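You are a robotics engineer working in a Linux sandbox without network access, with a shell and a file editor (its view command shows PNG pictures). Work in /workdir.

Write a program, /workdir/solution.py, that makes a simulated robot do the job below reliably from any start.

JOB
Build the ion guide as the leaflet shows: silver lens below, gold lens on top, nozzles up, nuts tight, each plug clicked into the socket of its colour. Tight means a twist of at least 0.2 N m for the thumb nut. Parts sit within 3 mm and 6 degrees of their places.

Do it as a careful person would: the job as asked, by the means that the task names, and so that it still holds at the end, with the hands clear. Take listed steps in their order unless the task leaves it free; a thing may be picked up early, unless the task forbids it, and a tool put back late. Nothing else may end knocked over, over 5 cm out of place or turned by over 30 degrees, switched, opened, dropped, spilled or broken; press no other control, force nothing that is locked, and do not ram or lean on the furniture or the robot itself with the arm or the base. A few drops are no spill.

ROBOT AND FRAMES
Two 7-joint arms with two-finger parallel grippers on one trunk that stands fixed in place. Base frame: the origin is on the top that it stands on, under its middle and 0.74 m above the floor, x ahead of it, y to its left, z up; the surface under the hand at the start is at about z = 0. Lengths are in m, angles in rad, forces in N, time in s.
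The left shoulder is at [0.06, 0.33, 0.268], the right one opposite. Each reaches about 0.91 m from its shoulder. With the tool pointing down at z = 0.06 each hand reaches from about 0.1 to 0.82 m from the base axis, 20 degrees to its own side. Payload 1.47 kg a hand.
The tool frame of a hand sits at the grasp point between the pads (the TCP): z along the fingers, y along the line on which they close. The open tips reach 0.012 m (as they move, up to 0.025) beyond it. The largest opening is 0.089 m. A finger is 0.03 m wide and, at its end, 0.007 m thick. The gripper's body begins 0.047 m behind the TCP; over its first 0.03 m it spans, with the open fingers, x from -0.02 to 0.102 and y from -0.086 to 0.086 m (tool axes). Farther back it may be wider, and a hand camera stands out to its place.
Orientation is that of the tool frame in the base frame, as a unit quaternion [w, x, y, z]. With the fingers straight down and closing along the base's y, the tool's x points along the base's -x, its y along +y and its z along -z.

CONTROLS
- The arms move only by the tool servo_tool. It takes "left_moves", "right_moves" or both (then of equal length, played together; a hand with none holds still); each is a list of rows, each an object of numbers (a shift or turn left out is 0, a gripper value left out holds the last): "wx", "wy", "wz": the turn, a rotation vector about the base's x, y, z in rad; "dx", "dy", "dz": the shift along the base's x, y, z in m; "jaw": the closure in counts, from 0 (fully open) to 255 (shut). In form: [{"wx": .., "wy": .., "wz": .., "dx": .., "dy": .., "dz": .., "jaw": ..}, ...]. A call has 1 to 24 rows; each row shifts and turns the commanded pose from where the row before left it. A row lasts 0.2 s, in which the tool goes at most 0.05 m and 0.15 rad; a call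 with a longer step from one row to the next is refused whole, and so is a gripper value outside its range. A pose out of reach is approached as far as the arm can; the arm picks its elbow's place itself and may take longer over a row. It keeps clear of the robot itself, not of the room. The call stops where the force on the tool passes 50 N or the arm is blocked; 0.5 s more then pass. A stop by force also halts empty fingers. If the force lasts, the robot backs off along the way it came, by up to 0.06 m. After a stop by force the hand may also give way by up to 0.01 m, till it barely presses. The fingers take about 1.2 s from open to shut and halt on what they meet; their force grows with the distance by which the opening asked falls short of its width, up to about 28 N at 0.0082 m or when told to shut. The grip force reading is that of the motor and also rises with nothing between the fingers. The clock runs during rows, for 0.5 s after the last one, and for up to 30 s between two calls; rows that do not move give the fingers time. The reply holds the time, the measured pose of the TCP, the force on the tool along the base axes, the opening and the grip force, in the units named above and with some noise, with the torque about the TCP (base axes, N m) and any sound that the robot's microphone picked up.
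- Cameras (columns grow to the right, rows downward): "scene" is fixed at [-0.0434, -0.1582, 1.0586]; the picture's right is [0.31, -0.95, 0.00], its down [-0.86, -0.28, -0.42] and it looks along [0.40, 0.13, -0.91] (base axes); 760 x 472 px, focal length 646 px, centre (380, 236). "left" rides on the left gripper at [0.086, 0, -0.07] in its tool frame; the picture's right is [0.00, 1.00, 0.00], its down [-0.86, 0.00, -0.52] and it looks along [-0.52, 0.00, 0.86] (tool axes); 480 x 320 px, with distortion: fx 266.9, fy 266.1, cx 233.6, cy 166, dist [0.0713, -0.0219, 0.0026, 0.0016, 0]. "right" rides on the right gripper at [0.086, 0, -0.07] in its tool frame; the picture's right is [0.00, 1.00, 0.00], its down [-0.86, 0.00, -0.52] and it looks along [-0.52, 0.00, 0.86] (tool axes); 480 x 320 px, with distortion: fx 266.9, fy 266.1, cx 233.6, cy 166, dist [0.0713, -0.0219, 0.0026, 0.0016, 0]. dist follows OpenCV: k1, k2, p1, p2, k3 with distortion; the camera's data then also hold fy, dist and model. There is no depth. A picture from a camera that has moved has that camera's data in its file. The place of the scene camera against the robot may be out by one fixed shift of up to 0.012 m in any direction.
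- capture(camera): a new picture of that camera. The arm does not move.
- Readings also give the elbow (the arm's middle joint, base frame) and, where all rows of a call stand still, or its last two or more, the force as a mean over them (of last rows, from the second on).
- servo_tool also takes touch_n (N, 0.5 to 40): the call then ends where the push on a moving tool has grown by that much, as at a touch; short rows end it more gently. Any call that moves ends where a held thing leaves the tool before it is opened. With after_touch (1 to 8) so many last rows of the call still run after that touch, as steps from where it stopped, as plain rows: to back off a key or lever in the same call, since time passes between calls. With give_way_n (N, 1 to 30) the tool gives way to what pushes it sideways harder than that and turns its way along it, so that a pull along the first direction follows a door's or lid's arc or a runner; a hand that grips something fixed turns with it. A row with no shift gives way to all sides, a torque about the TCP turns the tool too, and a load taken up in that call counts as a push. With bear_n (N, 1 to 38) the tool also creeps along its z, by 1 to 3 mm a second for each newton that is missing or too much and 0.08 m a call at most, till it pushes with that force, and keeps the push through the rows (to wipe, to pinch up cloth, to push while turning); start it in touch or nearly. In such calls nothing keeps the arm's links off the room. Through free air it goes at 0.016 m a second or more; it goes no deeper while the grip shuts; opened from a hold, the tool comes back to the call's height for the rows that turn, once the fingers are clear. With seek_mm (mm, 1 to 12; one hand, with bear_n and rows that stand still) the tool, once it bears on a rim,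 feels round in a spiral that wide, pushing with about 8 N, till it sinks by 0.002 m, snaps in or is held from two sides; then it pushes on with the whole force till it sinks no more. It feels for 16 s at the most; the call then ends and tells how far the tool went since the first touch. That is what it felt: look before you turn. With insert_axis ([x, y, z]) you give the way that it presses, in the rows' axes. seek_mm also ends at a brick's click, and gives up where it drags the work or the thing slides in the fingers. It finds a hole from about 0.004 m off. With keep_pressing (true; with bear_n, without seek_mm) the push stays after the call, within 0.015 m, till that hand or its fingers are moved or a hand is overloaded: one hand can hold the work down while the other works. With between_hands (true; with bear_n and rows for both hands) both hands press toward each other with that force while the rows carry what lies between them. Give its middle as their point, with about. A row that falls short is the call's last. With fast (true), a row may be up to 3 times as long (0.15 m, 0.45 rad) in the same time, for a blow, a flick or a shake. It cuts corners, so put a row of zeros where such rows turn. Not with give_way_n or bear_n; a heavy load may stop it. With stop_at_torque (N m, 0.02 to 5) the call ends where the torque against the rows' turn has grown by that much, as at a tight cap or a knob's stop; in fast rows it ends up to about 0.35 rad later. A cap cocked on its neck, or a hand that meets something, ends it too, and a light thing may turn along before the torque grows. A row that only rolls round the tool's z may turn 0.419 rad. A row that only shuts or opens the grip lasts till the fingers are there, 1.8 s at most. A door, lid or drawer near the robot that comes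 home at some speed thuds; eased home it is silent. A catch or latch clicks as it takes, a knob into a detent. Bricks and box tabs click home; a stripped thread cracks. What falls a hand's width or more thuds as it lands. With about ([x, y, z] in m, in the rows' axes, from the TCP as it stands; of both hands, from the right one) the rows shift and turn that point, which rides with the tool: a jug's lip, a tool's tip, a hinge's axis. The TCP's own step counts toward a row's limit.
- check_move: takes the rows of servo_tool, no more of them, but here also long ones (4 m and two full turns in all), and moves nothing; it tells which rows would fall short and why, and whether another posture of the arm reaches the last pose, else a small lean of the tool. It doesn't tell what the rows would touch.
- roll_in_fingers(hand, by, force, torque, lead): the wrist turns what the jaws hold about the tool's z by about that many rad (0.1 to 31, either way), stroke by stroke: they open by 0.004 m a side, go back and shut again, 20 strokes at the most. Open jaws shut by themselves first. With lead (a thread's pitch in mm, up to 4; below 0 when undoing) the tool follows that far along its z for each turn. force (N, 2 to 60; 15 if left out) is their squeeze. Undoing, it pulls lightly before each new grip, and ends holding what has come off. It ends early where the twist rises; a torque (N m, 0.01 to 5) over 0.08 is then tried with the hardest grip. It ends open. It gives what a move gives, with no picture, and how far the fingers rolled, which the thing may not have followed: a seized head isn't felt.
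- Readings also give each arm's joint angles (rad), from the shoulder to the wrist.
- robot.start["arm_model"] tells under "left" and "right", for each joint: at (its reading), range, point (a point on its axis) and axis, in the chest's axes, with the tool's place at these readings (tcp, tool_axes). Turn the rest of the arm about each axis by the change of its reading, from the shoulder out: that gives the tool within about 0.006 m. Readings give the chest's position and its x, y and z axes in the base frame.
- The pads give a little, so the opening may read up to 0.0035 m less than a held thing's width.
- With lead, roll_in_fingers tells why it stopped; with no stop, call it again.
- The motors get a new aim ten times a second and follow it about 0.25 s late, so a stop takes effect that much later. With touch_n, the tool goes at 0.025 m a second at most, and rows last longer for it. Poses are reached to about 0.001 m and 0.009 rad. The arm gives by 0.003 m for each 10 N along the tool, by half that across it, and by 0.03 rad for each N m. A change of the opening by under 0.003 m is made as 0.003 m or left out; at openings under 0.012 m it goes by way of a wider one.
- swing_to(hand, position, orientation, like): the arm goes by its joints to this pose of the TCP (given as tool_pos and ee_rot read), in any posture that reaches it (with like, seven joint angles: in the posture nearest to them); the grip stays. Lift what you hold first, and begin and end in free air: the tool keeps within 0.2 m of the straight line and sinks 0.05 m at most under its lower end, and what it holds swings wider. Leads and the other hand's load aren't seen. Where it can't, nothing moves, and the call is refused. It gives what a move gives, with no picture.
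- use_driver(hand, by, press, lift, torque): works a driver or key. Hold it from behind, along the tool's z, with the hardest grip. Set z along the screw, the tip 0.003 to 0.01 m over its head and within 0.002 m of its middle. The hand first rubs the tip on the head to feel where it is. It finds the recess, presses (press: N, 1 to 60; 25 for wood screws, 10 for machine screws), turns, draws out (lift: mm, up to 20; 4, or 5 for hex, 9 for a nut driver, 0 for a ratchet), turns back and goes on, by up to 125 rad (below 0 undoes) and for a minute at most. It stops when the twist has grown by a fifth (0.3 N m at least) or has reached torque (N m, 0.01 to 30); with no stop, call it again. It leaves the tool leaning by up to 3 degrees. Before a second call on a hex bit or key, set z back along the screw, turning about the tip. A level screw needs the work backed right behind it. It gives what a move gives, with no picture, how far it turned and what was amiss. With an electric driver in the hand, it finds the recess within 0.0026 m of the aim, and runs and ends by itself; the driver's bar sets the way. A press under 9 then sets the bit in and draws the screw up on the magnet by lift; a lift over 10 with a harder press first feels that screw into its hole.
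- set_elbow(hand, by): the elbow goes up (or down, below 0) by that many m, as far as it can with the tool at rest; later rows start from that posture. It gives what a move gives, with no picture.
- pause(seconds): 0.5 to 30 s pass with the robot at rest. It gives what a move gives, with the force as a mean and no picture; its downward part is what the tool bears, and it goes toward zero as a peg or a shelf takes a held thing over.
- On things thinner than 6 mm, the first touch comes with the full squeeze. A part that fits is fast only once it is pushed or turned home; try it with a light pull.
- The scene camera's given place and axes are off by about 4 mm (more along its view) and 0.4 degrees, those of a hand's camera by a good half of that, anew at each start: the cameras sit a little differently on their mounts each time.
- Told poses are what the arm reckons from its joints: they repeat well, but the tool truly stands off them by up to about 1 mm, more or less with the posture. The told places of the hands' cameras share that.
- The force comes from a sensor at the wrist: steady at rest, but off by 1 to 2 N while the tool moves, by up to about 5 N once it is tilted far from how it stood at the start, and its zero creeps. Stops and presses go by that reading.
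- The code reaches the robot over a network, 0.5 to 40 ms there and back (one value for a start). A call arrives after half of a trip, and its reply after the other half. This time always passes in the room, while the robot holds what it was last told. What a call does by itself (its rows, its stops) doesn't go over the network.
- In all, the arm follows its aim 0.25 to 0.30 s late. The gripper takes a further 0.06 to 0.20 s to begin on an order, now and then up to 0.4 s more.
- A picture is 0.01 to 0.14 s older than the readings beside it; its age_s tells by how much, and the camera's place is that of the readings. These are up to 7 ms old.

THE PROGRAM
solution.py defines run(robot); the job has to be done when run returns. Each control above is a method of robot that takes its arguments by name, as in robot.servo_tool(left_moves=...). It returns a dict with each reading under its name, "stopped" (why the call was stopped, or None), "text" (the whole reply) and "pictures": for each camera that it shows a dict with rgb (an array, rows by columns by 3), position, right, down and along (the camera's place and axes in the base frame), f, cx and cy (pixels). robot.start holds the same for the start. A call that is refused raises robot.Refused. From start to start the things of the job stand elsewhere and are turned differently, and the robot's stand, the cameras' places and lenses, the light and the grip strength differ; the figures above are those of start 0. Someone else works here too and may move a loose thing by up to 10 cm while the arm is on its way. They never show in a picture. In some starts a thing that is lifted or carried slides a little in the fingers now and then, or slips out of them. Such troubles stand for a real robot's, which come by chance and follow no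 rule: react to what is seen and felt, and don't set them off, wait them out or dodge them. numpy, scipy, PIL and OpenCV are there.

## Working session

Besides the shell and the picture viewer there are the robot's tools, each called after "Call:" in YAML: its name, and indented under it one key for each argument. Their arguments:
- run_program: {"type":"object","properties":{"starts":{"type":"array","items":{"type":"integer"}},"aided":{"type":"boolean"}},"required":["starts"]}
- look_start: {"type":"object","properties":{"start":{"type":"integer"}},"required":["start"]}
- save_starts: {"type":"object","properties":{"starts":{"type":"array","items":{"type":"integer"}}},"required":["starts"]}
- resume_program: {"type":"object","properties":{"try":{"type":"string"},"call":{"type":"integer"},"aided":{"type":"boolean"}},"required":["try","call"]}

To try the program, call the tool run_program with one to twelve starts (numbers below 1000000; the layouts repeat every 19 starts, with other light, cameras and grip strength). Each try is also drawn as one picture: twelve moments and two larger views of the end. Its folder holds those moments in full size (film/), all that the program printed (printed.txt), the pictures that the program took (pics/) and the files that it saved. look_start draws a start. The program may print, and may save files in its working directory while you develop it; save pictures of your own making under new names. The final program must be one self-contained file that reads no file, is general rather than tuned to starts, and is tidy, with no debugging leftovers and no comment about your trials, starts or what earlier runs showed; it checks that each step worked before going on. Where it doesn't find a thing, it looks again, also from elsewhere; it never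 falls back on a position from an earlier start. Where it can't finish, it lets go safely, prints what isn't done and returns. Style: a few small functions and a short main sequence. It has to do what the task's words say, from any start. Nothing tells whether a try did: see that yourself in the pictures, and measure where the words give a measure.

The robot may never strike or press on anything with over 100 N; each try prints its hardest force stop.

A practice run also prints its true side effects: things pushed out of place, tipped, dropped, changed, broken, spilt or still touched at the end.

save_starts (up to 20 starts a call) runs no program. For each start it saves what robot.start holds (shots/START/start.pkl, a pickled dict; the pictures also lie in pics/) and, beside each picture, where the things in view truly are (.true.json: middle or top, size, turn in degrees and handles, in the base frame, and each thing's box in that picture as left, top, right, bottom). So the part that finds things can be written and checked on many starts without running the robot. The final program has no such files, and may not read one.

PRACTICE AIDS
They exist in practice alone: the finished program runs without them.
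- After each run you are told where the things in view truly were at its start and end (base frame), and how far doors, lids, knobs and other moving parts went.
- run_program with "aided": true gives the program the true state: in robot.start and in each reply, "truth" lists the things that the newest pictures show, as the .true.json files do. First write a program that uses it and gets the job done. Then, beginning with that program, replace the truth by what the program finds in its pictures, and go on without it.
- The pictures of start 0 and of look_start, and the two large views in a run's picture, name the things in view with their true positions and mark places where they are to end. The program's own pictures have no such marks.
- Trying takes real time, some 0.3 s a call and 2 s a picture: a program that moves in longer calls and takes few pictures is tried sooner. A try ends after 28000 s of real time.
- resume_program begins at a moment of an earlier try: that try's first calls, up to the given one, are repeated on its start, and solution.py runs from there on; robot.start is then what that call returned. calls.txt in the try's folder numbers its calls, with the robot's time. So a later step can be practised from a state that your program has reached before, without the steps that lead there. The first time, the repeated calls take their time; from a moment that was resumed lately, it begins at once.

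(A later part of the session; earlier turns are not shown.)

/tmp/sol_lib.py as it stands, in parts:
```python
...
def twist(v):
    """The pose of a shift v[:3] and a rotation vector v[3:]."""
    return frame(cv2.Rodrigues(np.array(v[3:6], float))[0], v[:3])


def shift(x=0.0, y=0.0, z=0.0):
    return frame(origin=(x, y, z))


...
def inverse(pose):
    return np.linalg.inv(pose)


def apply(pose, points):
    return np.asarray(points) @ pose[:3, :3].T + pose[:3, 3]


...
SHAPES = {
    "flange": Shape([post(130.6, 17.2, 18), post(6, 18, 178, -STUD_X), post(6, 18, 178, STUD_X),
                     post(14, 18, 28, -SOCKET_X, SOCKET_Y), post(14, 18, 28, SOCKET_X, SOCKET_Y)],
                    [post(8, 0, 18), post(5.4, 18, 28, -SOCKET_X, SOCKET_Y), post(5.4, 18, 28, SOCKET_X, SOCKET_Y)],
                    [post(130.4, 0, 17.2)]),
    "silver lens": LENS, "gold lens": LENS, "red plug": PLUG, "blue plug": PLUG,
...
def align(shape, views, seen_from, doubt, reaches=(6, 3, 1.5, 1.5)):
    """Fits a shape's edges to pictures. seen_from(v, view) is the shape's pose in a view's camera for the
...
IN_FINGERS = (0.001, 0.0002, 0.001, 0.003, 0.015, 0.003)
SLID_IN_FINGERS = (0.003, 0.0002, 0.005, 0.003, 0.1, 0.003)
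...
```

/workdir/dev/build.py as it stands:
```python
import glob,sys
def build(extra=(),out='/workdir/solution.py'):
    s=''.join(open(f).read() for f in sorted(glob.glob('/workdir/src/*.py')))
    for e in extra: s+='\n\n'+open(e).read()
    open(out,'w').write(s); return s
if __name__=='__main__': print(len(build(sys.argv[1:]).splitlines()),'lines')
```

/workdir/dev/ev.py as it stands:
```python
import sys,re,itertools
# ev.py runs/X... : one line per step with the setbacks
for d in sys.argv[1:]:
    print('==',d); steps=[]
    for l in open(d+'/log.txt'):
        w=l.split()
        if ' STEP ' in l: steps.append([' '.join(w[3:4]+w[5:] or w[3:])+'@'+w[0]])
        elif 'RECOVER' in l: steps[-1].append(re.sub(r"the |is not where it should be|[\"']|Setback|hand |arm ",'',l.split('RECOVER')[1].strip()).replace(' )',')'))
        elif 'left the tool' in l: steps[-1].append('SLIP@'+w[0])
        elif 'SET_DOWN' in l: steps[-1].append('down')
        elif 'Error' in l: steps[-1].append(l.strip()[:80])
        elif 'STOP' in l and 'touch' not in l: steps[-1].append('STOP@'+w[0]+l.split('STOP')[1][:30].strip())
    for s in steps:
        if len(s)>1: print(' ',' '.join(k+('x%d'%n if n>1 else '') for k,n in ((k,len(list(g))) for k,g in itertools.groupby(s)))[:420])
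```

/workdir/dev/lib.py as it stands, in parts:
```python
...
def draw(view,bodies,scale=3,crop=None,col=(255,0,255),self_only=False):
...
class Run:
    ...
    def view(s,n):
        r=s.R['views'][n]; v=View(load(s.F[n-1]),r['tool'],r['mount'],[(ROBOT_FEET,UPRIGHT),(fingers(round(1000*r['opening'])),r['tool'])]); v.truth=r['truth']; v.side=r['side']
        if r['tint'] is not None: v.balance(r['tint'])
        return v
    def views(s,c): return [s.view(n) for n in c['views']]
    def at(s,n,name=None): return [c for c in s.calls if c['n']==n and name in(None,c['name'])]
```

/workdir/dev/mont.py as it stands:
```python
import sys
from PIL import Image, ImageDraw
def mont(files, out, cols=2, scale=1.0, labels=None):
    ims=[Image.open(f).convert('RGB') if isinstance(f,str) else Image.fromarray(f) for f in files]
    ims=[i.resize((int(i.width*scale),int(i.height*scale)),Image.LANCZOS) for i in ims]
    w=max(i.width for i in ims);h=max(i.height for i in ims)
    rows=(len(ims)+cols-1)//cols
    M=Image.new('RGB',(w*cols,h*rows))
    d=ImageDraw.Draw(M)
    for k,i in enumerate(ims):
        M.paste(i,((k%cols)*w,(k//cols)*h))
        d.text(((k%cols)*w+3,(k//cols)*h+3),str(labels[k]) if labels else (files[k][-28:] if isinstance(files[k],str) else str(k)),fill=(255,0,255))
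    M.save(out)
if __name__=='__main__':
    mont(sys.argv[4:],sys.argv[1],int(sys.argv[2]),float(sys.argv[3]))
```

Call:
run_program:
  starts: [57,58,59,60,61,73]
  aided: true

```text
start 57: the program ran to its end; ended at 641 s after 503 calls; force stops 0; side effects: none; picture: runs/023_start57/film.png
truly, at the start (base frame, m): guide flange middle [0.32, 0.009, 0.089], turned 99.0 degrees; entrance lens middle [0.345, 0.221, 0.021], turned -97.0 degrees; exit lens middle [0.424, 0.211, 0.021], turned -97.0 degrees; rod yoke middle [0.178, 0.043, 0.005], turned -91.0 degrees; rod yoke middle [0.182, -0.19, 0.005], turned -122.0 degrees; lens spacer middle [0.242, 0.39, 0.006], turned 128.0 degrees; lens spacer middle [0.042, 0.202, 0.006], turned -164.0 degrees; lens spacer middle [0.135, 0.21, 0.006], turned 52.0 degrees; pole rod middle [0.38, -0.113, 0.057], turned -84.0 degrees; pole rod middle [0.385, -0.159, 0.057], turned -84.0 degrees; pole rod middle [0.39, -0.204, 0.057], turned -84.0 degrees; pole rod middle [0.395, -0.25, 0.057], turned -84.0 degrees; thumb nut middle [0.375, -0.337, 0.01], turned -83.0 degrees; thumb nut middle [0.334, -0.458, 0.01], turned -26.0 degrees; red shorting plug middle [0.316, -0.391, 0.007], turned 26.0 degrees; blue shorting plug middle [0.292, -0.155, 0.007], turned 144.0 degrees
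truly, at the end (base frame, m): guide flange middle [0.32, 0.009, 0.089], turned 99.0 degrees; entrance lens middle [0.319, 0.009, 0.024], turned -81.0 degrees; exit lens middle [0.424, 0.211, 0.021], turned -97.0 degrees; rod yoke middle [0.178, 0.043, 0.005], turned -91.0 degrees; rod yoke middle [0.32, 0.009, 0.039], turned 99.0 degrees; lens spacer middle [0.14, 0.394, 0.006], turned 72.0 degrees; lens spacer middle [0.327, -0.035, 0.028], turned 137.0 degrees; lens spacer middle [0.042, 0.202, 0.006], turned -164.0 degrees; lens spacer middle [0.313, 0.053, 0.028], turned -110.0 degrees; pole rod middle [0.38, -0.113, 0.057], turned -84.0 degrees; pole rod middle [0.385, -0.159, 0.057], turned -84.0 degrees; pole rod middle [0.322, -0.001, 0.096], turned -96.0 degrees; pole rod middle [0.341, 0.001, 0.089], turned -34.0 degrees; thumb nut middle [0.375, -0.337, 0.01], turned -83.0 degrees; thumb nut middle [0.334, -0.458, 0.01], turned -26.0 degrees; red shorting plug middle [0.371, -0.009, 0.036], turned -52.0 degrees
Not finished: no rod can be reached. Not mounted: gold lens, yoke, nut, nut, spacer, spacer, rod, rod, rod. The nuts are not both tight.

start 58: the program ran to its end; ended at 1396 s after 838 calls; force stops 0; side effects: none; picture: runs/023_start58/film.png
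truly, at the start (base frame, m): guide flange middle [0.283, -0.01, 0.089], turned -96.0 degrees; entrance lens middle [0.33, 0.185, 0.021], turned -90.0 degrees; exit lens middle [0.41, 0.185, 0.021], turned -90.0 degrees; rod yoke middle [0.2, 0.292, 0.005], turned 176.0 degrees; rod yoke middle [0.127, -0.215, 0.005], turned -9.0 degrees; lens spacer middle [0.252, 0.213, 0.006], turned 104.0 degrees; lens spacer middle [0.123, -0.027, 0.006], turned -173.0 degrees; lens spacer middle [0.184, 0.447, 0.006], turned 77.0 degrees; lens spacer middle [0.385, 0.006, 0.006], turned 53.0 degrees; pole rod middle [0.433, -0.142, 0.057], turned -102.0 degrees; pole rod middle [0.423, -0.187, 0.057], turned -102.0 degrees; pole rod middle [0.413, -0.232, 0.057], turned -102.0 degrees; pole rod middle [0.403, -0.277, 0.057], turned -102.0 degrees; thumb nut middle [0.445, -0.393, 0.01], turned 66.0 degrees; thumb nut middle [0.25, -0.172, 0.01], turned -115.0 degrees; red shorting plug middle [0.188, -0.424, 0.007], turned -98.0 degrees
truly, at the end (base frame, m): guide flange middle [0.283, -0.01, 0.089], turned -96.0 degrees; entrance lens middle [0.283, -0.009, 0.024], turned -96.0 degrees; exit lens middle [0.282, -0.01, 0.161], turned -96.0 degrees; rod yoke middle [0.283, -0.01, 0.039], turned 84.0 degrees; rod yoke middle [0.283, -0.009, 0.139], turned -95.0 degrees; lens spacer middle [0.278, -0.054, 0.15], turned -96.0 degrees; lens spacer middle [0.278, -0.054, 0.028], turned 171.0 degrees; pole rod middle [0.292, -0.021, 0.089], turned -66.0 degrees; pole rod middle [0.271, -0.019, 0.089], turned -36.0 degrees; pole rod middle [0.294, 0.0, 0.089], turned -129.0 degrees; pole rod middle [0.273, 0.002, 0.089], turned -51.0 degrees; thumb nut middle [0.278, -0.055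, 0.17], turned 120.0 degrees; thumb nut middle [0.287, 0.035, 0.169], turned 55.0 degrees; red shorting plug middle [0.238, 0.021, 0.036], turned -171.0 degrees; blue shorting plug middle [0.232, -0.031, 0.036], turned 129.0 degrees; plug stand middle [0.295, -0.315, 0.007], turned -90.0 degrees

start 59: the program ran to its end; ended at 1268 s after 771 calls; force stops 0; side effects: none; picture: runs/023_start59/film.png
truly, at the start (base frame, m): guide flange middle [0.278, 0.085, 0.089], turned -93.0 degrees; entrance lens middle [0.292, 0.268, 0.021], turned -80.0 degrees; exit lens middle [0.371, 0.281, 0.021], turned -80.0 degrees; rod yoke middle [0.045, 0.172, 0.005], turned 93.0 degrees; rod yoke middle [0.281, -0.064, 0.005], turned -178.0 degrees; lens spacer middle [0.168, 0.093, 0.006], turned 75.0 degrees; lens spacer middle [0.454, 0.425, 0.006], turned -126.0 degrees; lens spacer middle [0.279, 0.427, 0.006], turned -41.0 degrees; lens spacer middle [0.32, 0.538, 0.006], turned -138.0 degrees; pole rod middle [0.397, -0.039, 0.057], turned -93.0 degrees; pole rod middle [0.395, -0.085, 0.057], turned -93.0 degrees; pole rod middle [0.392, -0.131, 0.057], turned -93.0 degrees; pole rod middle [0.39, -0.177, 0.057], turned -93.0 degrees; thumb nut middle [0.055, -0.101, 0.01], turned -173.0 degrees; thumb nut middle [0.319, -0.305, 0.01], turned 29.0 degrees; red shorting plug middle [0.234, -0.236, 0.007], turned 49.0 degrees
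truly, at the end (base frame, m): guide flange middle [0.279, 0.087, 0.089], turned -91.0 degrees; entrance lens middle [0.279, 0.086, 0.024], turned -91.0 degrees; exit lens middle [0.279, 0.087, 0.161], turned -91.0 degrees; rod yoke middle [0.279, 0.086, 0.139], turned 89.0 degrees; rod yoke middle [0.279, 0.086, 0.039], turned -91.0 degrees; lens spacer middle [0.278, 0.042, 0.15], turned -110.0 degrees; lens spacer middle [0.279, 0.041, 0.028], turned 135.0 degrees; pole rod middle [0.269, 0.097, 0.089], turned -120.0 degrees; pole rod middle [0.29, 0.097, 0.089], turned -46.0 degrees; pole rod middle [0.269, 0.076, 0.089], turned -121.0 degrees; pole rod middle [0.29, 0.076, 0.089], turned -61.0 degrees; thumb nut middle [0.28, 0.132, 0.169], turned 28.0 degrees; thumb nut middle [0.279, 0.042, 0.17], turned 92.0 degrees; red shorting plug middle [0.232, 0.113, 0.036], turned -119.0 degrees; blue shorting plug middle [0.231, 0.061, 0.036], turned -120.0 degrees; lens rest middle [0.331, 0.275, 0.008], turned -80.0 degrees

start 60: the program ran to its end; ended at 732 s after 596 calls; force stops 0; side effects: none; picture: runs/023_start60/film.png
truly, at the start (base frame, m): guide flange middle [0.306, 0.029, 0.089], turned -87.0 degrees; entrance lens middle [0.328, 0.204, 0.021], turned -87.0 degrees; exit lens middle [0.408, 0.208, 0.021], turned -87.0 degrees; rod yoke middle [0.529, 0.273, 0.005], turned 12.0 degrees; rod yoke middle [0.094, -0.066, 0.005], turned -84.0 degrees; lens spacer middle [0.079, 0.221, 0.006], turned -81.0 degrees; lens spacer middle [0.237, 0.354, 0.006], turned 67.0 degrees; lens spacer middle [0.21, 0.151, 0.006], turned 170.0 degrees; lens spacer middle [0.204, 0.249, 0.006], turned -14.0 degrees; pole rod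 middle [0.407, -0.174, 0.057], turned -104.0 degrees; pole rod middle [0.396, -0.219, 0.057], turned -104.0 degrees; pole rod middle [0.384, -0.264, 0.057], turned -104.0 degrees; pole rod middle [0.373, -0.308, 0.057], turned -104.0 degrees; thumb nut middle [0.335, -0.092, 0.01], turned -124.0 degrees; red shorting plug middle [0.204, -0.051, 0.007], turned 119.0 degrees; blue shorting plug middle [0.188, -0.268, 0.007], turned -156.0 degrees
truly, at the end (base frame, m): guide flange middle [0.306, 0.029, 0.089], turned -87.0 degrees; entrance lens middle [0.306, 0.03, 0.024], turned 93.0 degrees; exit lens middle [0.408, 0.208, 0.021], turned -87.0 degrees; rod yoke middle [0.306, 0.029, 0.039], turned -87.0 degrees; rod yoke middle [0.472, 0.041, 0.005], turned -94.0 degrees; lens spacer middle [0.079, 0.221, 0.006], turned -81.0 degrees; lens spacer middle [0.303, 0.075, 0.028], turned -5.0 degrees; lens spacer middle [0.21, 0.151, 0.006], turned 170.0 degrees; lens spacer middle [0.308, -0.016, 0.028], turned 25.0 degrees; pole rod middle [0.286, 0.039, 0.089], turned -57.0 degrees; pole rod middle [0.307, 0.04, 0.09], turned -28.0 degrees; pole rod middle [0.287, 0.017, 0.089], turned -118.0 degrees; pole rod middle [0.308, 0.02, 0.09], turned -54.0 degrees; thumb nut middle [0.335, -0.092, 0.01], turned -124.0 degrees; thumb nut middle [0.304, -0.408, 0.01], turned -66.0 degrees; red shorting plug middle [0.257, 0.053, 0.036], turned 154.0 degrees
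Not finished: no yoke can be reached. Not mounted: gold lens, yoke, nut, nut, spacer, spacer. The nuts are not both tight.

start 61: the program ran to its end; ended at 1194 s after 697 calls; force stops 0; side effects: none; picture: runs/023_start61/film.png
truly, at the start (base frame, m): guide flange middle [0.318, -0.112, 0.089], turned -107.0 degrees; entrance lens middle [0.345, 0.128, 0.021], turned -104.0 degrees; exit lens middle [0.422, 0.108, 0.021], turned -104.0 degrees; rod yoke middle [0.115, -0.087, 0.005], turned -174.0 degrees; rod yoke middle [0.037, -0.447, 0.005], turned -25.0 degrees; lens spacer middle [0.21, 0.151, 0.006], turned -45.0 degrees; lens spacer middle [0.263, 0.144, 0.006], turned 72.0 degrees; lens spacer middle [0.116, 0.027, 0.006], turned 131.0 degrees; lens spacer middle [0.258, 0.3, 0.006], turned 165.0 degrees; pole rod middle [0.403, -0.306, 0.057], turned -102.0 degrees; pole rod middle [0.393, -0.351, 0.057], turned -102.0 degrees; pole rod middle [0.384, -0.396, 0.057], turned -102.0 degrees; pole rod middle [0.374, -0.441, 0.057], turned -102.0 degrees; thumb nut middle [0.239, -0.409, 0.01], turned -32.0 degrees; thumb nut middle [0.003, -0.255, 0.01], turned -98.0 degrees; red shorting plug middle [0.244, -0.315, 0.007], turned -25.0 degrees
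truly, at the end (base frame, m): guide flange middle [0.318, -0.112, 0.089], turned -107.0 degrees; entrance lens middle [0.318, -0.112, 0.024], turned -107.0 degrees; exit lens middle [0.318, -0.112, 0.161], turned -107.0 degrees; rod yoke middle [0.318, -0.113, 0.039], turned -107.0 degrees; rod yoke middle [0.318, -0.112, 0.139], turned 72.0 degrees; lens spacer middle [0.305, -0.155, 0.028], turned 86.0 degrees; lens spacer middle [0.304, -0.155, 0.15], turned -77.0 degrees; pole rod middle [0.311, -0.099, 0.089], turned -33.0 degrees; pole rod middle [0.331, -0.106, 0.089], turned -32.0 degrees; pole rod middle [0.305, -0.12, 0.089], turned -107.0 degrees; pole rod middle [0.325, -0.126, 0.089], turned -47.0 degrees; thumb nut middle [0.331, -0.069, 0.169], turned 129.0 degrees; thumb nut middle [0.305, -0.155, 0.17], turned 104.0 degrees; red shorting plug middle [0.28, -0.073, 0.036], turned 118.0 degrees; blue shorting plug middle [0.265, -0.123, 0.036], turned 103.0 degrees; plug stand middle [0.295, -0.415, 0.007], turned -90.0 degrees

start 73: the program ran to its end; ended at 1521 s after 744 calls; force stops 0; side effects: none; picture: runs/023_start73/film.png
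truly, at the start (base frame, m): guide flange middle [0.272, -0.17, 0.089], turned 2.0 degrees; entrance lens middle [0.297, 0.043, 0.021], turned -101.0 degrees; exit lens middle [0.376, 0.028, 0.021], turned -101.0 degrees; rod yoke middle [0.171, 0.157, 0.005], turned -170.0 degrees; lens spacer middle [0.032, 0.252, 0.006], turned 47.0 degrees; lens spacer middle [0.285, 0.209, 0.006], turned 167.0 degrees; lens spacer middle [0.421, -0.154, 0.006], turned -76.0 degrees; lens spacer middle [0.077, 0.162, 0.006], turned 45.0 degrees; pole rod middle [0.417, -0.258, 0.057], turned -101.0 degrees; pole rod middle [0.408, -0.303, 0.057], turned -101.0 degrees; pole rod middle [0.399, -0.348, 0.057], turned -101.0 degrees; pole rod middle [0.39, -0.393, 0.057], turned -101.0 degrees; thumb nut middle [0.189, -0.334, 0.01], turned -39.0 degrees; thumb nut middle [0.302, -0.302, 0.01], turned 100.0 degrees; red shorting plug middle [0.17, -0.283, 0.007], turned -46.0 degrees; blue shorting plug middle [0.45, -0.11, 0.007], turned 93.0 degrees
truly, at the end (base frame, m): guide flange middle [0.272, -0.17, 0.089], turned 2.0 degrees; entrance lens middle [0.272, -0.17, 0.024], turned -178.0 degrees; exit lens middle [0.376, 0.028, 0.021], turned -101.0 degrees; rod yoke middle [0.272, -0.17, 0.039], turned 2.0 degrees; rod yoke middle [0.272, -0.17, 0.139], turned 1.0 degrees; lens spacer middle [0.032, 0.252, 0.006], turned 47.0 degrees; lens spacer middle [0.227, -0.172, 0.15], turned 151.0 degrees; pole rod middle [0.262, -0.181, 0.089], turned -103.0 degrees; pole rod middle [0.262, -0.16, 0.089], turned -103.0 degrees; pole rod middle [0.283, -0.181, 0.089], turned -13.0 degrees; pole rod middle [0.283, -0.159, 0.089], turned -73.0 degrees; thumb nut middle [0.189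, -0.334, 0.01], turned -39.0 degrees; thumb nut middle [0.302, -0.302, 0.01], turned 100.0 degrees; red shorting plug middle [0.248, -0.219, 0.036], turned -28.0 degrees; blue shorting plug middle [0.3, -0.217, 0.036], turned -91.0 degrees; plug stand middle [0.295, -0.415, 0.007], turned -90.0 degrees
Not finished: no spacer can be reached. Not mounted: gold lens, nut, nut, spacer. The nuts are not both tight.
```

```bash
cd /workdir; python dev/ev.py runs/023_*
```

```text
== runs/023_start57
  0 red plug@105 down
  1 blue plug@149 down
  2 silver lens@194 SLIP@205 Missing(silver lens)
  7 rod@421 Missing(rod) Blocked(no rod can be reached)
== runs/023_start58
  0 red plug@105 Blocked(right cant get down there) Blocked(left cant get down there)x2 down
  1 blue plug@166 Blocked(left found no way)
  5 yoke@290 Missing(yoke) down
  10 yoke@539 down
== runs/023_start59
  0 red plug@105 down
  1 blue plug@156 down
  10 yoke@469 down
  14 nut@616 Blocked(left found no way)x2
== runs/023_start60
  3 spacer@226 Missing(spacer)
  10 yoke@509 Blocked(left found no way) down SLIP@543 Missing(yoke) Blocked(no yoke can be reached)
== runs/023_start61
  0 red plug@105 down
  1 blue plug@149 down
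  10 yoke@440 down
  15 nut@608 Blocked(right cant get down there)
== runs/023_start73
  0 red plug@105 Blocked(right cant get down there) down
  1 blue plug@158 down (blue plug does not click in) down
  5 yoke@399 Blocked(right cant get down there)x2
  12 spacer@631 Blocked(left cant get down there)x2 Missing(spacer) Blocked(no spacer can be reached) Blocked(left cant get down there) Blocked(no spacer can be reached) Blocked(left cant get down there) Blocked(no spacer can be reached) Blocked(left cant get down there) Blocked(no spacer can be reached) Blocked(left cant get down there) Blocked(no spacer can be reached) Blocked(left cant get down there) Blocked(no spa
```

View /workdir/runs/023_start58/film.png

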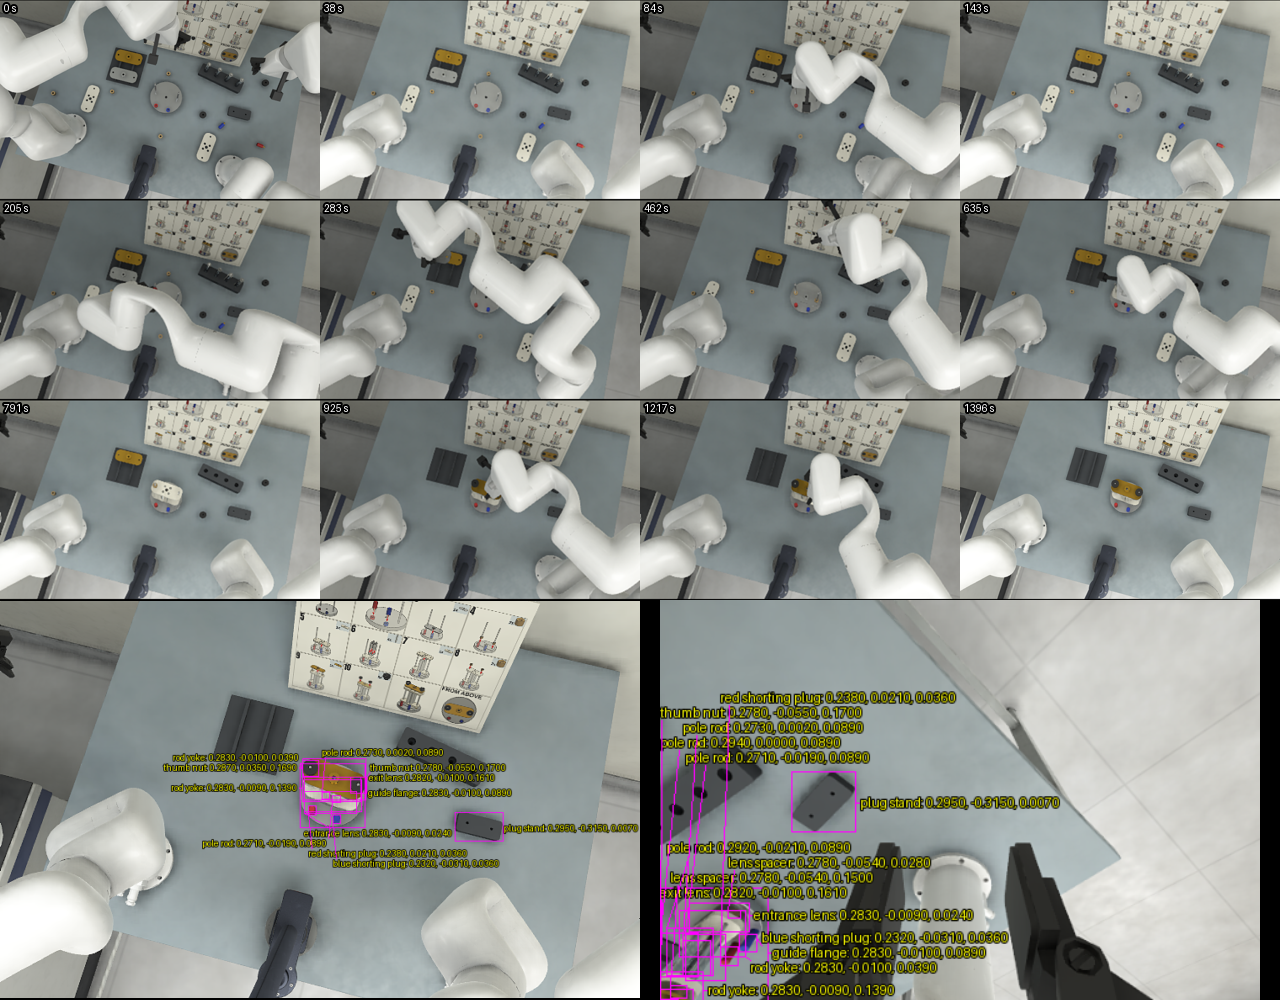

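```bash
cd /workdir && awk '/STEP 6 /,0' runs/023_start57/log.txt | cut -c1-200 | grep -v " swing " | sed 's/Tz [-0-9.]* //' | head -90
```

```text
390 513 STEP 6 install rod
390 513 PICK rod right c0.8 w22 tilt 0.00 at [ 0.395 -0.25   0.128] J[ 0.2 -0.4  0.   2.   0.   1.6  0.1]
393 520    . servo r [0 0 0] 192  -> [ 395.  -250.8  383.7] F [0.5, 1.0, 0.6] w 0.0216  
395 521    . servo r [   0.     0.  -206.1]   -> [ 395.1 -250.5  177.8] F [0.4, 0.9, 1.1] w 0.0216  
397 522   measure rod q 0.73 moved [-0.5 -0.1 -0. ] [-0.001  0.    -0.   ] err [-0.7 -0.5  0.1] tilt 0 yaw -84.0
398 523    . servo r [ -0.5  -0.1 -25. ]   -> [ 394.3 -250.5  152.7] F [0.3, 0.8, 0.6] w 0.0216  
399 525    . servo r [  0.   0. -25.]  {'touch_n': 7} -> [ 394.2 -250.6  128.3] F [0.1, 0.9, 0.6] w 0.0216  
400 526    . servo r [0 0 0] 255  -> [ 394.1 -250.6  128.1] F [0.0, 0.8, 0.8] w 0.0079  
401 528    . servo r [  0.    0.  256.2]   -> [ 394.7 -251.1  384.1] F [0.4, 1.1, -1.1] w 0.0079  
401 528 MOUNT rod right c0.9 w16 tilt 0.00 at [ 0.332 -0.002  0.16 ] J[ 0.9 -0.2 -0.   1.8 -0.   1.5 -0.1]
404 531    . servo r [-32.2  23.8 -61.3]   -> [300.2  21.2 322.9] F [0.6, 1.3, -1.1] w 0.0079  
407 534    . servo r [ 64.3 -47.6   0.1]   -> [363.5 -25.5 322.9] F [0.3, 1.0, -1.2] w 0.0079  
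409 535   held rod q 0.67 moved [ 1.  -0.4 -0.6] [ 0.004  0.023 -0.   ] err [-0.7 -0.2  0.3] tilt 1 yaw -36.0
409 535   measure flange q 0.85 moved [-0.2  1.8  0.1] [-0.    -0.001  0.007] err [-0.4  0.   0.1] tilt 0 yaw 99.0
410 537    . servo r [-32.2  23.8  -0. ]   -> [332.1  -1.4 323.4] F [0.3, 1.2, -0.5] w 0.0079  
411 538    . servo r [   0.     2.  -146.2]   -> [332.2   0.2 177. ] F [0.6, 1.2, -1.0] w 0.0079  
413 539   held rod q 0.77 moved [ 1.1 -0.4 -0.2] [ 0.003  0.018 -0.   ] err [-0.7 -0.7  1.3] tilt 0 yaw -33.0
413 539   measure yoke q 0.88 moved [-0.2 -0.3  0.2] [-0.    -0.    -0.007] err [-0.5 -0.3  0.3] tilt 0 yaw 99.0
414 540    . servo r [-0.6 -0.8 -3.4]   -> [331.3  -0.7 173.4] F [0.5, 1.3, -1.3] w 0.0079  
415 542    . servo r [  0.   0. -10.]  {'touch_n': 6} -> [331.5  -0.9 163.7] F [0.8, 1.1, -0.8] w 0.0079  
416 542    . servo r [ 0.  0. -5.]  {'touch_n': 10} -> [331.9  -0.3 160.8] F [0.5, 1.1, 3.3] w 0.0079  
417 544    . servo r [0 0 0] 210  -> [331.9  -0.3 160.7] F [0.4, 1.2, 0.8] w 0.016  
418 546    . servo r [  0.    0.  225.8]   -> [331.3  -1.3 384.3] F [0.3, 1.2, 0.0] w 0.016  
419 547    . servo r [  36.    48.6 -104. ]   -> [367.5  48.1 280.5] F [0.8, 1.2, 0.6] w 0.016  
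421 548   measure flange q 0.92 moved [-0.1 -0.5  0.4] [-0.001  0.001 -0.01 ] err [-0.3 -0.4  0.4] tilt 0 yaw 99.0
421 548   measure rod q 0.82 moved [-0.3  0.1 -1.3] [ 0.004  0.007 -0.   ] err [-1.5 -0.9 -0.8] tilt 0 yaw -33.0
421 548 STEP 7 install rod
421 548 PICK rod right c0.8 w22 tilt -0.00 at [ 0.39  -0.205  0.128] J[ 0.4 -0.4 -0.   2.  -0.   1.6 -0. ]
423 552    . servo r [0 0 0] 192  -> [ 389.3 -205.   384.6] F [0.1, 1.3, 0.7] w 0.022  
425 554    . servo r [   0.     0.  -206.1]   -> [ 389.4 -204.6  178.2] F [0.5, 1.3, 0.3] w 0.022  
427 555   measure rod q 0.82 moved [-0.4 -0.1 -0. ] [-0.  0. -0.] err [-0.7 -0.8  0. ] tilt 0 yaw -84.0
428 556    . servo r [ -0.4  -0.1 -25. ]   -> [ 389.  -204.2  153.2] F [0.3, 1.1, 0.6] w 0.022  
429 557    . servo r [  0.   0. -25.]  {'touch_n': 7} -> [ 389.  -204.9  128. ] F [0.3, 1.4, 0.4] w 0.022  
430 559    . servo r [0 0 0] 255  -> [ 388.9 -204.8  127.9] F [0.3, 1.2, 0.4] w 0.0076  
431 561    . servo r [  0.    0.  256.2]   -> [ 389.  -204.9  384.3] F [0.2, 1.2, -1.0] w 0.0076  
431 561 MOUNT rod right c1.8 w16 tilt -0.00 at [ 0.31  -0.004  0.16 ] J[ 0.8 -0.2  0.1  1.8  0.   1.5  0.8]
434 563    . servo r [ -5.5  39.6 -61.3]   -> [304.6  36.3 323.2] F [0.4, 1.0, -0.2] w 0.0076  
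437 565    . servo r [ 11.  -79.2   0.1]   -> [315.6 -44.  322.2] F [0.2, 1.2, -0.9] w 0.0076  
439 566   held rod q 0.76 moved [ 1.3  0.  -0. ] [ 0.     0.027 -0.   ] err [-0.9 -0.6  0.5] tilt 1 yaw -97.0
439 566   measure flange q 0.86 moved [-0.2 -0.1  0. ] [-0.001 -0.001  0.005] err [-0.6 -0.5  0. ] tilt 0 yaw 99.0
440 567    . servo r [-5.5 39.6 -0. ]   -> [310.1  -3.2 322.5] F [0.1, 1.2, -0.9] w 0.0076  
441 569    . servo r [   0.2    0.  -145.7]   -> [310.8  -3.8 177.1] F [0.3, 1.4, -0.8] w 0.0076  
443 570   held rod q 0.50 moved [3.7 0.1 5.8] [-0.002  0.085  0.   ] err [ 1.5  0.2 -5.4] tilt 0 yaw -97.0
443 570   measure yoke q 0.86 moved [0.2 0.6 0.4] [0.    0.    0.008] err [-0.6 -0.3  0.6] tilt 0 yaw 99.0
444 571    . servo r [2.5 0.8 2.2]   -> [312.6  -2.5 179.5] F [0.7, 1.3, -0.8] w 0.0076  
445 572    . servo r [  0.   0. -10.]  {'touch_n': 6} -> [312.9  -2.9 168.8] F [0.7, 1.3, -0.4] w 0.0076  
446 573    . servo r [ 0.  0. -5.]  {'touch_n': 10} -> [313.9  -1.9 168. ] F [0.2, 0.7, 5.9] w 0.0076  
447 575    . servo r [0 0 0] 211  -> [314.3  -1.7 168.5] F [0.0, 1.3, 0.7] w 0.0151  
448 577    . servo r [  0.   0. 216.]   -> [313.2  -3.2 379.8] F [0.6, 1.3, 0.2] w 0.0151  
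449 578    . servo r [ 56.7   8.5 -99.8]   -> [369.4   5.9 280.4] F [0.9, 1.3, 0.5] w 0.0151  
451 579   measure flange q 0.88 moved [-0.3  0.5 -0.1] [0.    0.001 0.005] err [-0.8 -0.1 -0.1] tilt 0 yaw 99.0
451 579   measure rod q 0.04 moved [ 0.  -0.   1.1] [-0.    -0.001  0.   ] err [-11.7  -1.9  -5.5] tilt 17 yaw -96.0
451 579 RECOVER Missing('the rod is not where it should be')
501 629  LOCATE rod 6.4s [ 0.387 -0.182  0.061] axis [-0.05  0.51  0.86] err [  2.3 -23.3   4. ] tilt 0 yaw -84.0
501 629 RECOVER Blocked('no rod can be reached')
503 641 END
```

```bash
cd /workdir && cat dev/evalheld.py; cat > /tmp/t4.py <<'E'
exec(open('/workdir/dev/lib.py').read())
r=Run('023_start57'); ims=[]
for n in (413,443):
    c=r.at(n,'held')[0]; v=r.views(c)[0]
    pads=shift(*apply(c['as_taken'],[0,0,.104])); rest=inverse(pads)@c['as_taken']
    for doubt,sl in ((IN_FINGERS,0),(SLID_IN_FINGERS,0),(SLID_IN_FINGERS,-.006)):
        start=shift(*sl*v.tool[2,:3])@pads
        w,q=align(SHAPES['rod'],[v],lambda w,view: inverse(view.mount)@start@twist(w)@rest,doubt,reaches=(10,5,2.5,1.5)); print(n,q,w)
        if sl==0 and doubt is IN_FINGERS or sl: ims.append(draw(v,[(SHAPES['rod'],v.tool@start@twist(w)@rest)],4,(380,620)))
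cv2.imwrite('/workdir/pics/t.png',np.hstack(ims)[...,::-1])
E
python /tmp/t4.py
```

```text
exec(open('/workdir/dev/lib.py').read())
import collections
cases=[]
for rn in sys.argv[1:]:
    R=Run(rn); last=None
    for c in R.calls:
        if c['name']!='held': continue
        if len(c['views'])==2: anchor=c['offset']; k=0
        k+=1
        if k>2: continue
        V=R.views(c); T=[t for t in V[-1].truth if NAMES.get(t['name'])==c['kind']]
        if not T: continue
        sh=SHAPES[c['kind']]; m=apply(V[-1].tool@anchor,sh.middle); t=min(T,key=lambda t:length(m-t['centre']))
        if length(m-t['centre'])<0.01:
            for v in V: v.rgb=v.tones=None
            cases.append((c['kind'],k,anchor,V,np.array(t['centre'])))
def fit(kind,anchor,V,doubt,trust):
    pads=shift(*apply(anchor,[0,0,HOLDS[kind].height])); rest=inverse(pads)@anchor
    v,share=align(SHAPES[kind],V,lambda w,view: inverse(view.mount)@pads@twist(w)@rest,doubt,(10,5,2.5,1.5),trust)
    return pads@twist(v)@rest
for name,doubt,trust in [('none',None,0),('old',(.002,.0002,.0007,.003,.015,.003),300),('iso1 30',(.001,.0002,.001,.003,.015,.003),30),('iso1 10',(.001,.0002,.001,.003,.015,.003),10),('iso.7 20',(.0007,.0002,.0007,.003,.015,.003),20)]:
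    E=collections.defaultdict(list)
    for kind,k,anchor,V,c in cases:
        o=fit(kind,anchor,V,doubt,trust) if doubt else anchor
        e=(apply(V[-1].tool@o,SHAPES[kind].middle)-c)*1000; y=V[-1].tool[:3,1]
        E[kind.split()[-1]].append([e@np.cross(y,[0,0,1]),e@y,e[2]])
    print(name,*['\n   %-7s n%d mean %s sd %s max %s'%(k,len(e),np.round(np.mean(e,0),1),np.round(np.std(e,0),1),np.round(np.abs(e).max(0),1)) for k,e in E.items()])
413 0.76944834 [ 0.0002 -0.0002 -0.0001  0.0034  0.0176 -0.    ]
413 0.686083 [-0.0009 -0.0002 -0.      0.0024  0.0524 -0.0001]
413 0.76788956 [-0.0001 -0.0002  0.0001  0.0035  0.0146 -0.    ]
443 0.47945058 [ 0.     -0.     -0.0002  0.0004  0.0087 -0.    ]
443 0.61040723 [-0.0008  0.0001  0.0002 -0.0018  0.0882  0.0001]
443 0.64860445 [-0.0007  0.     -0.     -0.0019  0.0847  0.0001]
```

View /workdir/pics/t.png

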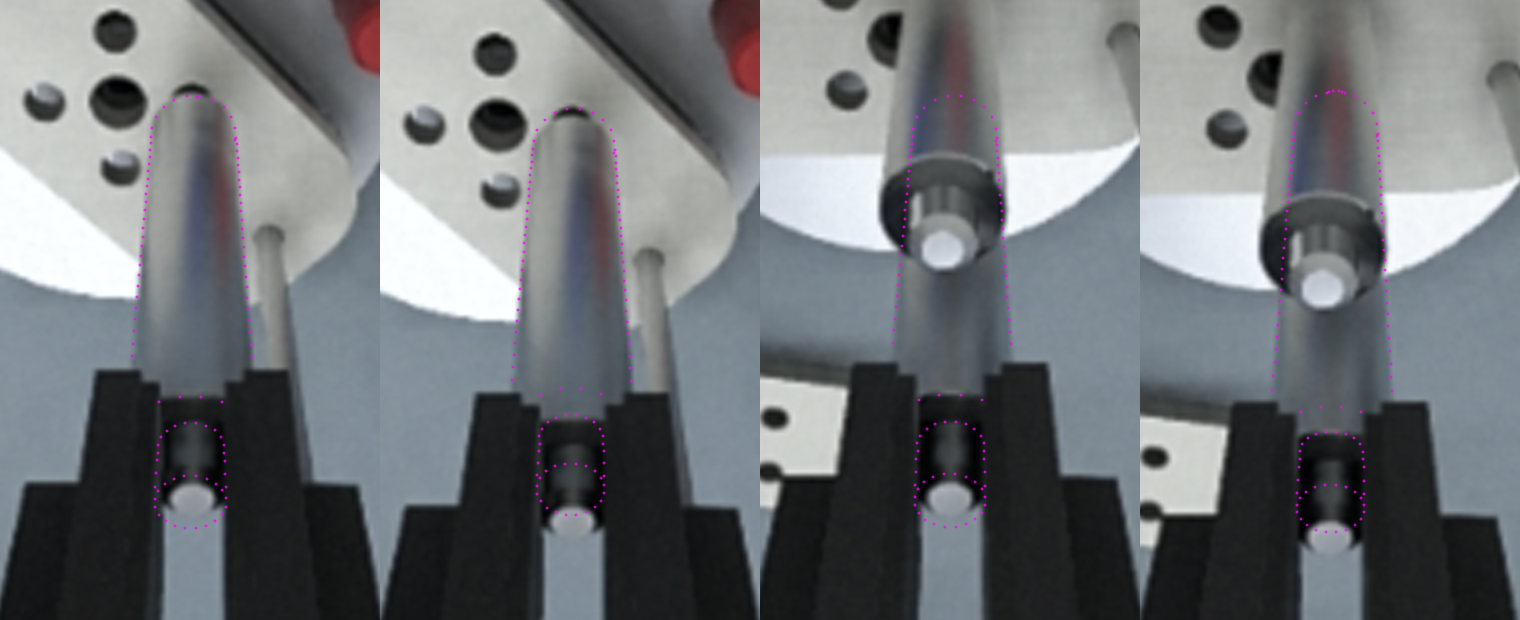

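```bash
cd /workdir && awk '/STEP 10 /,0' runs/023_start60/log.txt | cut -c1-220 | sed 's/Tz [-0-9.]* //' | tail -32;  awk '/STEP 12 /,0' runs/023_start73/log.txt | cut -c1-260 | grep -v "swing\|servo" | head -24
```

```text
537 664    . servo l [  1.    0.7 -24.7]   -> [ 200.8 -119.6   48.7] F [0.7, 0.1, 0.2] w 0.0644  
538 665    . servo l [  0.   0. -25.]  {'touch_n': 7} -> [ 200.6 -119.6   24.1] F [0.9, 0.0, 0.7] w 0.0644  
539 667    . servo l [0 0 0] 255  -> [ 200.8 -118.8   24. ] F [0.2, 1.1, 2.2] w 0.0499  
540 669    . servo l [  0.    0.  261.1]   -> [ 201.  -119.2  284.5] F [0.7, -0.1, -1.4] w 0.0499  
540 669 MOUNT yoke left c1.1 w58 tilt 0.00 at [0.306 0.03  0.158] J[ 0.9 -0.3 -0.1  2.2 -0.   1.3 -0.6]
541 670    . swing l    -> [306.2  30.2 284.9] F [0.8, -0.1, -1.5] w 0.0499  
543 671    . servo l [ 40.    2.  -63.4]   -> [346.2  32.  223.1] F [1.0, -0.4, 0.5] w 0.022 STOP the held thing left the tool {'heard': 'thud', 'stopped in row 2 (left hand)': 'the held thing left the tool; the c
543 671 RECOVER Missing('the yoke is not where it should be')
544 673    . servo l [0 0 0] 88  -> [346.1  32.1 222.8] F [0.9, -0.1, 0.1] w 0.058  
545 674    . servo l [ 0.   0.  61.9]   -> [345.7  32.4 285. ] F [0.8, -0.2, 0.0] w 0.058  
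546 677    . swing l    -> [ 59.9 569.9 330.1] F [1.2, 0.5, 0.1] w 0.058  
549 681    . swing l    -> [359.1 564.3 329.6] F [0.3, -0.2, 0.5] w 0.058  
552 683    . swing l    -> [487.7 292.2 329.8] F [0.1, -0.1, 0.4] w 0.058  
555 686    . swing l    -> [430.6  41.4 330.1] F [0.6, 0.5, 0.6] w 0.058  
558 689    . swing l    -> [289.7 170.7 330.1] F [0.9, -0.1, 0.1] w 0.058  
561 692    . swing l    -> [142.9 125.8 329.9] F [0.6, -0.1, 0.2] w 0.058  
564 695    . swing l    -> [215.5 108.6 329.7] F [0.8, 0.0, 0.6] w 0.058  
567 698    . swing l    -> [314.2 422.6 330.2] F [0.7, 0.0, 0.8] w 0.058  
570 700    . swing l    -> [272.5 542.3 330.4] F [0.7, -0.1, 0.7] w 0.058  
571 702    . swing r    -> [  60.1 -569.9  329.8] F [0.4, 0.0, -0.1] w 0.0589  
574 705    . swing r    -> [ 358.5 -564.9  330.3] F [0.7, 0.2, 0.2] w 0.0589  
577 708    . swing r    -> [ 488.1 -292.7  329.8] F [0.6, -0.1, 0.0] w 0.0589  
580 711    . swing r    -> [430.6 -41.5 330.3] F [0.6, -0.1, 0.2] w 0.0589  
583 714    . swing r    -> [ 289.3 -169.9  330.1] F [0.5, 0.0, 0.1] w 0.0589  
586 717    . swing r    -> [ 143.  -126.7  330.5] F [0.7, 0.0, 0.2] w 0.0589  
589 720    . swing r    -> [ 214.9 -108.8  329.5] F [0.4, 0.1, 0.3] w 0.0589  
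592 723    . swing r    -> [ 314.2 -422.8  330. ] F [0.2, 0.3, 0.2] w 0.0589  
594 724  LOCATE yoke 2.8s [0.472 0.041 0.005] axis [-0. -0.  1.] err [-0.2 -0.4  0.1] tilt 180 yaw -94.0
594 724 RECOVER Blocked('no yoke can be reached')
595 731    . swing l    -> [272.7 542.  330.1] F [0.7, -0.3, 0.6] w 0.058  
596 732    . swing r    -> [ 271.8 -542.4  330. ] F [0.5, 0.1, 0.2] w 0.0589  
596 732 END
631 792 STEP 12 install spacer
631 792 PICK spacer left c3.7 w88 tilt -0.60 at [0.031 0.249 0.03 ] J[ 2.  -0.9 -0.   2.6 -0.   1.7 -0. ]
635 815    CHECK left hand would fall short: row 5 (row 5: the arm would meet the robot's body; short by 0.023 m and 0.0 rad; another posture of the arm reaches the last pose)
635 815 RECOVER Blocked("the left arm can't get down there")
635 815 PICK spacer left c5.8 w88 tilt -0.60 at [0.03  0.249 0.03 ] J[ 2.1 -0.6 -0.   2.4 -0.   1.9 -0.1]
638 833    CHECK left hand would fall short: row 3 (row 3: the arm would meet the robot's body; short by 0.034 m and 0.0 rad; another posture of the arm reaches the last pose)
638 833 RECOVER Blocked("the left arm can't get down there")
638 833 RECOVER Missing('the spacer is not where it should be')
687 915  LOCATE spacer 7.8s [0.032 0.251 0.006] axis [ 0. -0.  1.] err [-0.2 -0.8 -0. ] tilt 0 yaw 47.0
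687 915 RECOVER Blocked('no spacer can be reached')
687 915 PICK spacer left c3.8 w88 tilt -0.60 at [0.031 0.249 0.03 ] J[ 2.  -0.9 -0.   2.6 -0.   1.7 -0.1]
691 950    CHECK left hand would fall short: row 5 (row 5: the arm would meet the robot's body; short by 0.028 m and 0.0 rad; another posture of the arm reaches the last pose)
691 950 RECOVER Blocked("the left arm can't get down there")
691 950 RECOVER Blocked('no spacer can be reached')
691 950 PICK spacer left c3.8 w88 tilt -0.60 at [0.031 0.249 0.03 ] J[ 2.  -0.9 -0.   2.6 -0.   1.7 -0.1]
694 982    CHECK left hand would fall short: row 5 (row 5: the arm would meet the robot's body; short by 0.028 m and 0.0 rad; another posture of the arm reaches the last pose)
694 982 RECOVER Blocked("the left arm can't get down there")
694 982 RECOVER Blocked('no spacer can be reached')
694 982 PICK spacer left c3.8 w88 tilt -0.60 at [0.031 0.249 0.03 ] J[ 2.  -0.9 -0.   2.6 -0.   1.7 -0.1]
697 1014    CHECK left hand would fall short: row 5 (row 5: the arm would meet the robot's body; short by 0.028 m and 0.0 rad; another posture of the arm reaches the last pose)
697 1014 RECOVER Blocked("the left arm can't get down there")
697 1014 RECOVER Blocked('no spacer can be reached')
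697 1014 PICK spacer left c3.8 w88 tilt -0.60 at [0.031 0.249 0.03 ] J[ 2.  -0.9 -0.   2.6 -0.   1.7 -0.1]
700 1045    CHECK left hand would fall short: row 5 (row 5: the arm would meet the robot's body; short by 0.028 m and 0.0 rad; another posture of the arm reaches the last pose)
```

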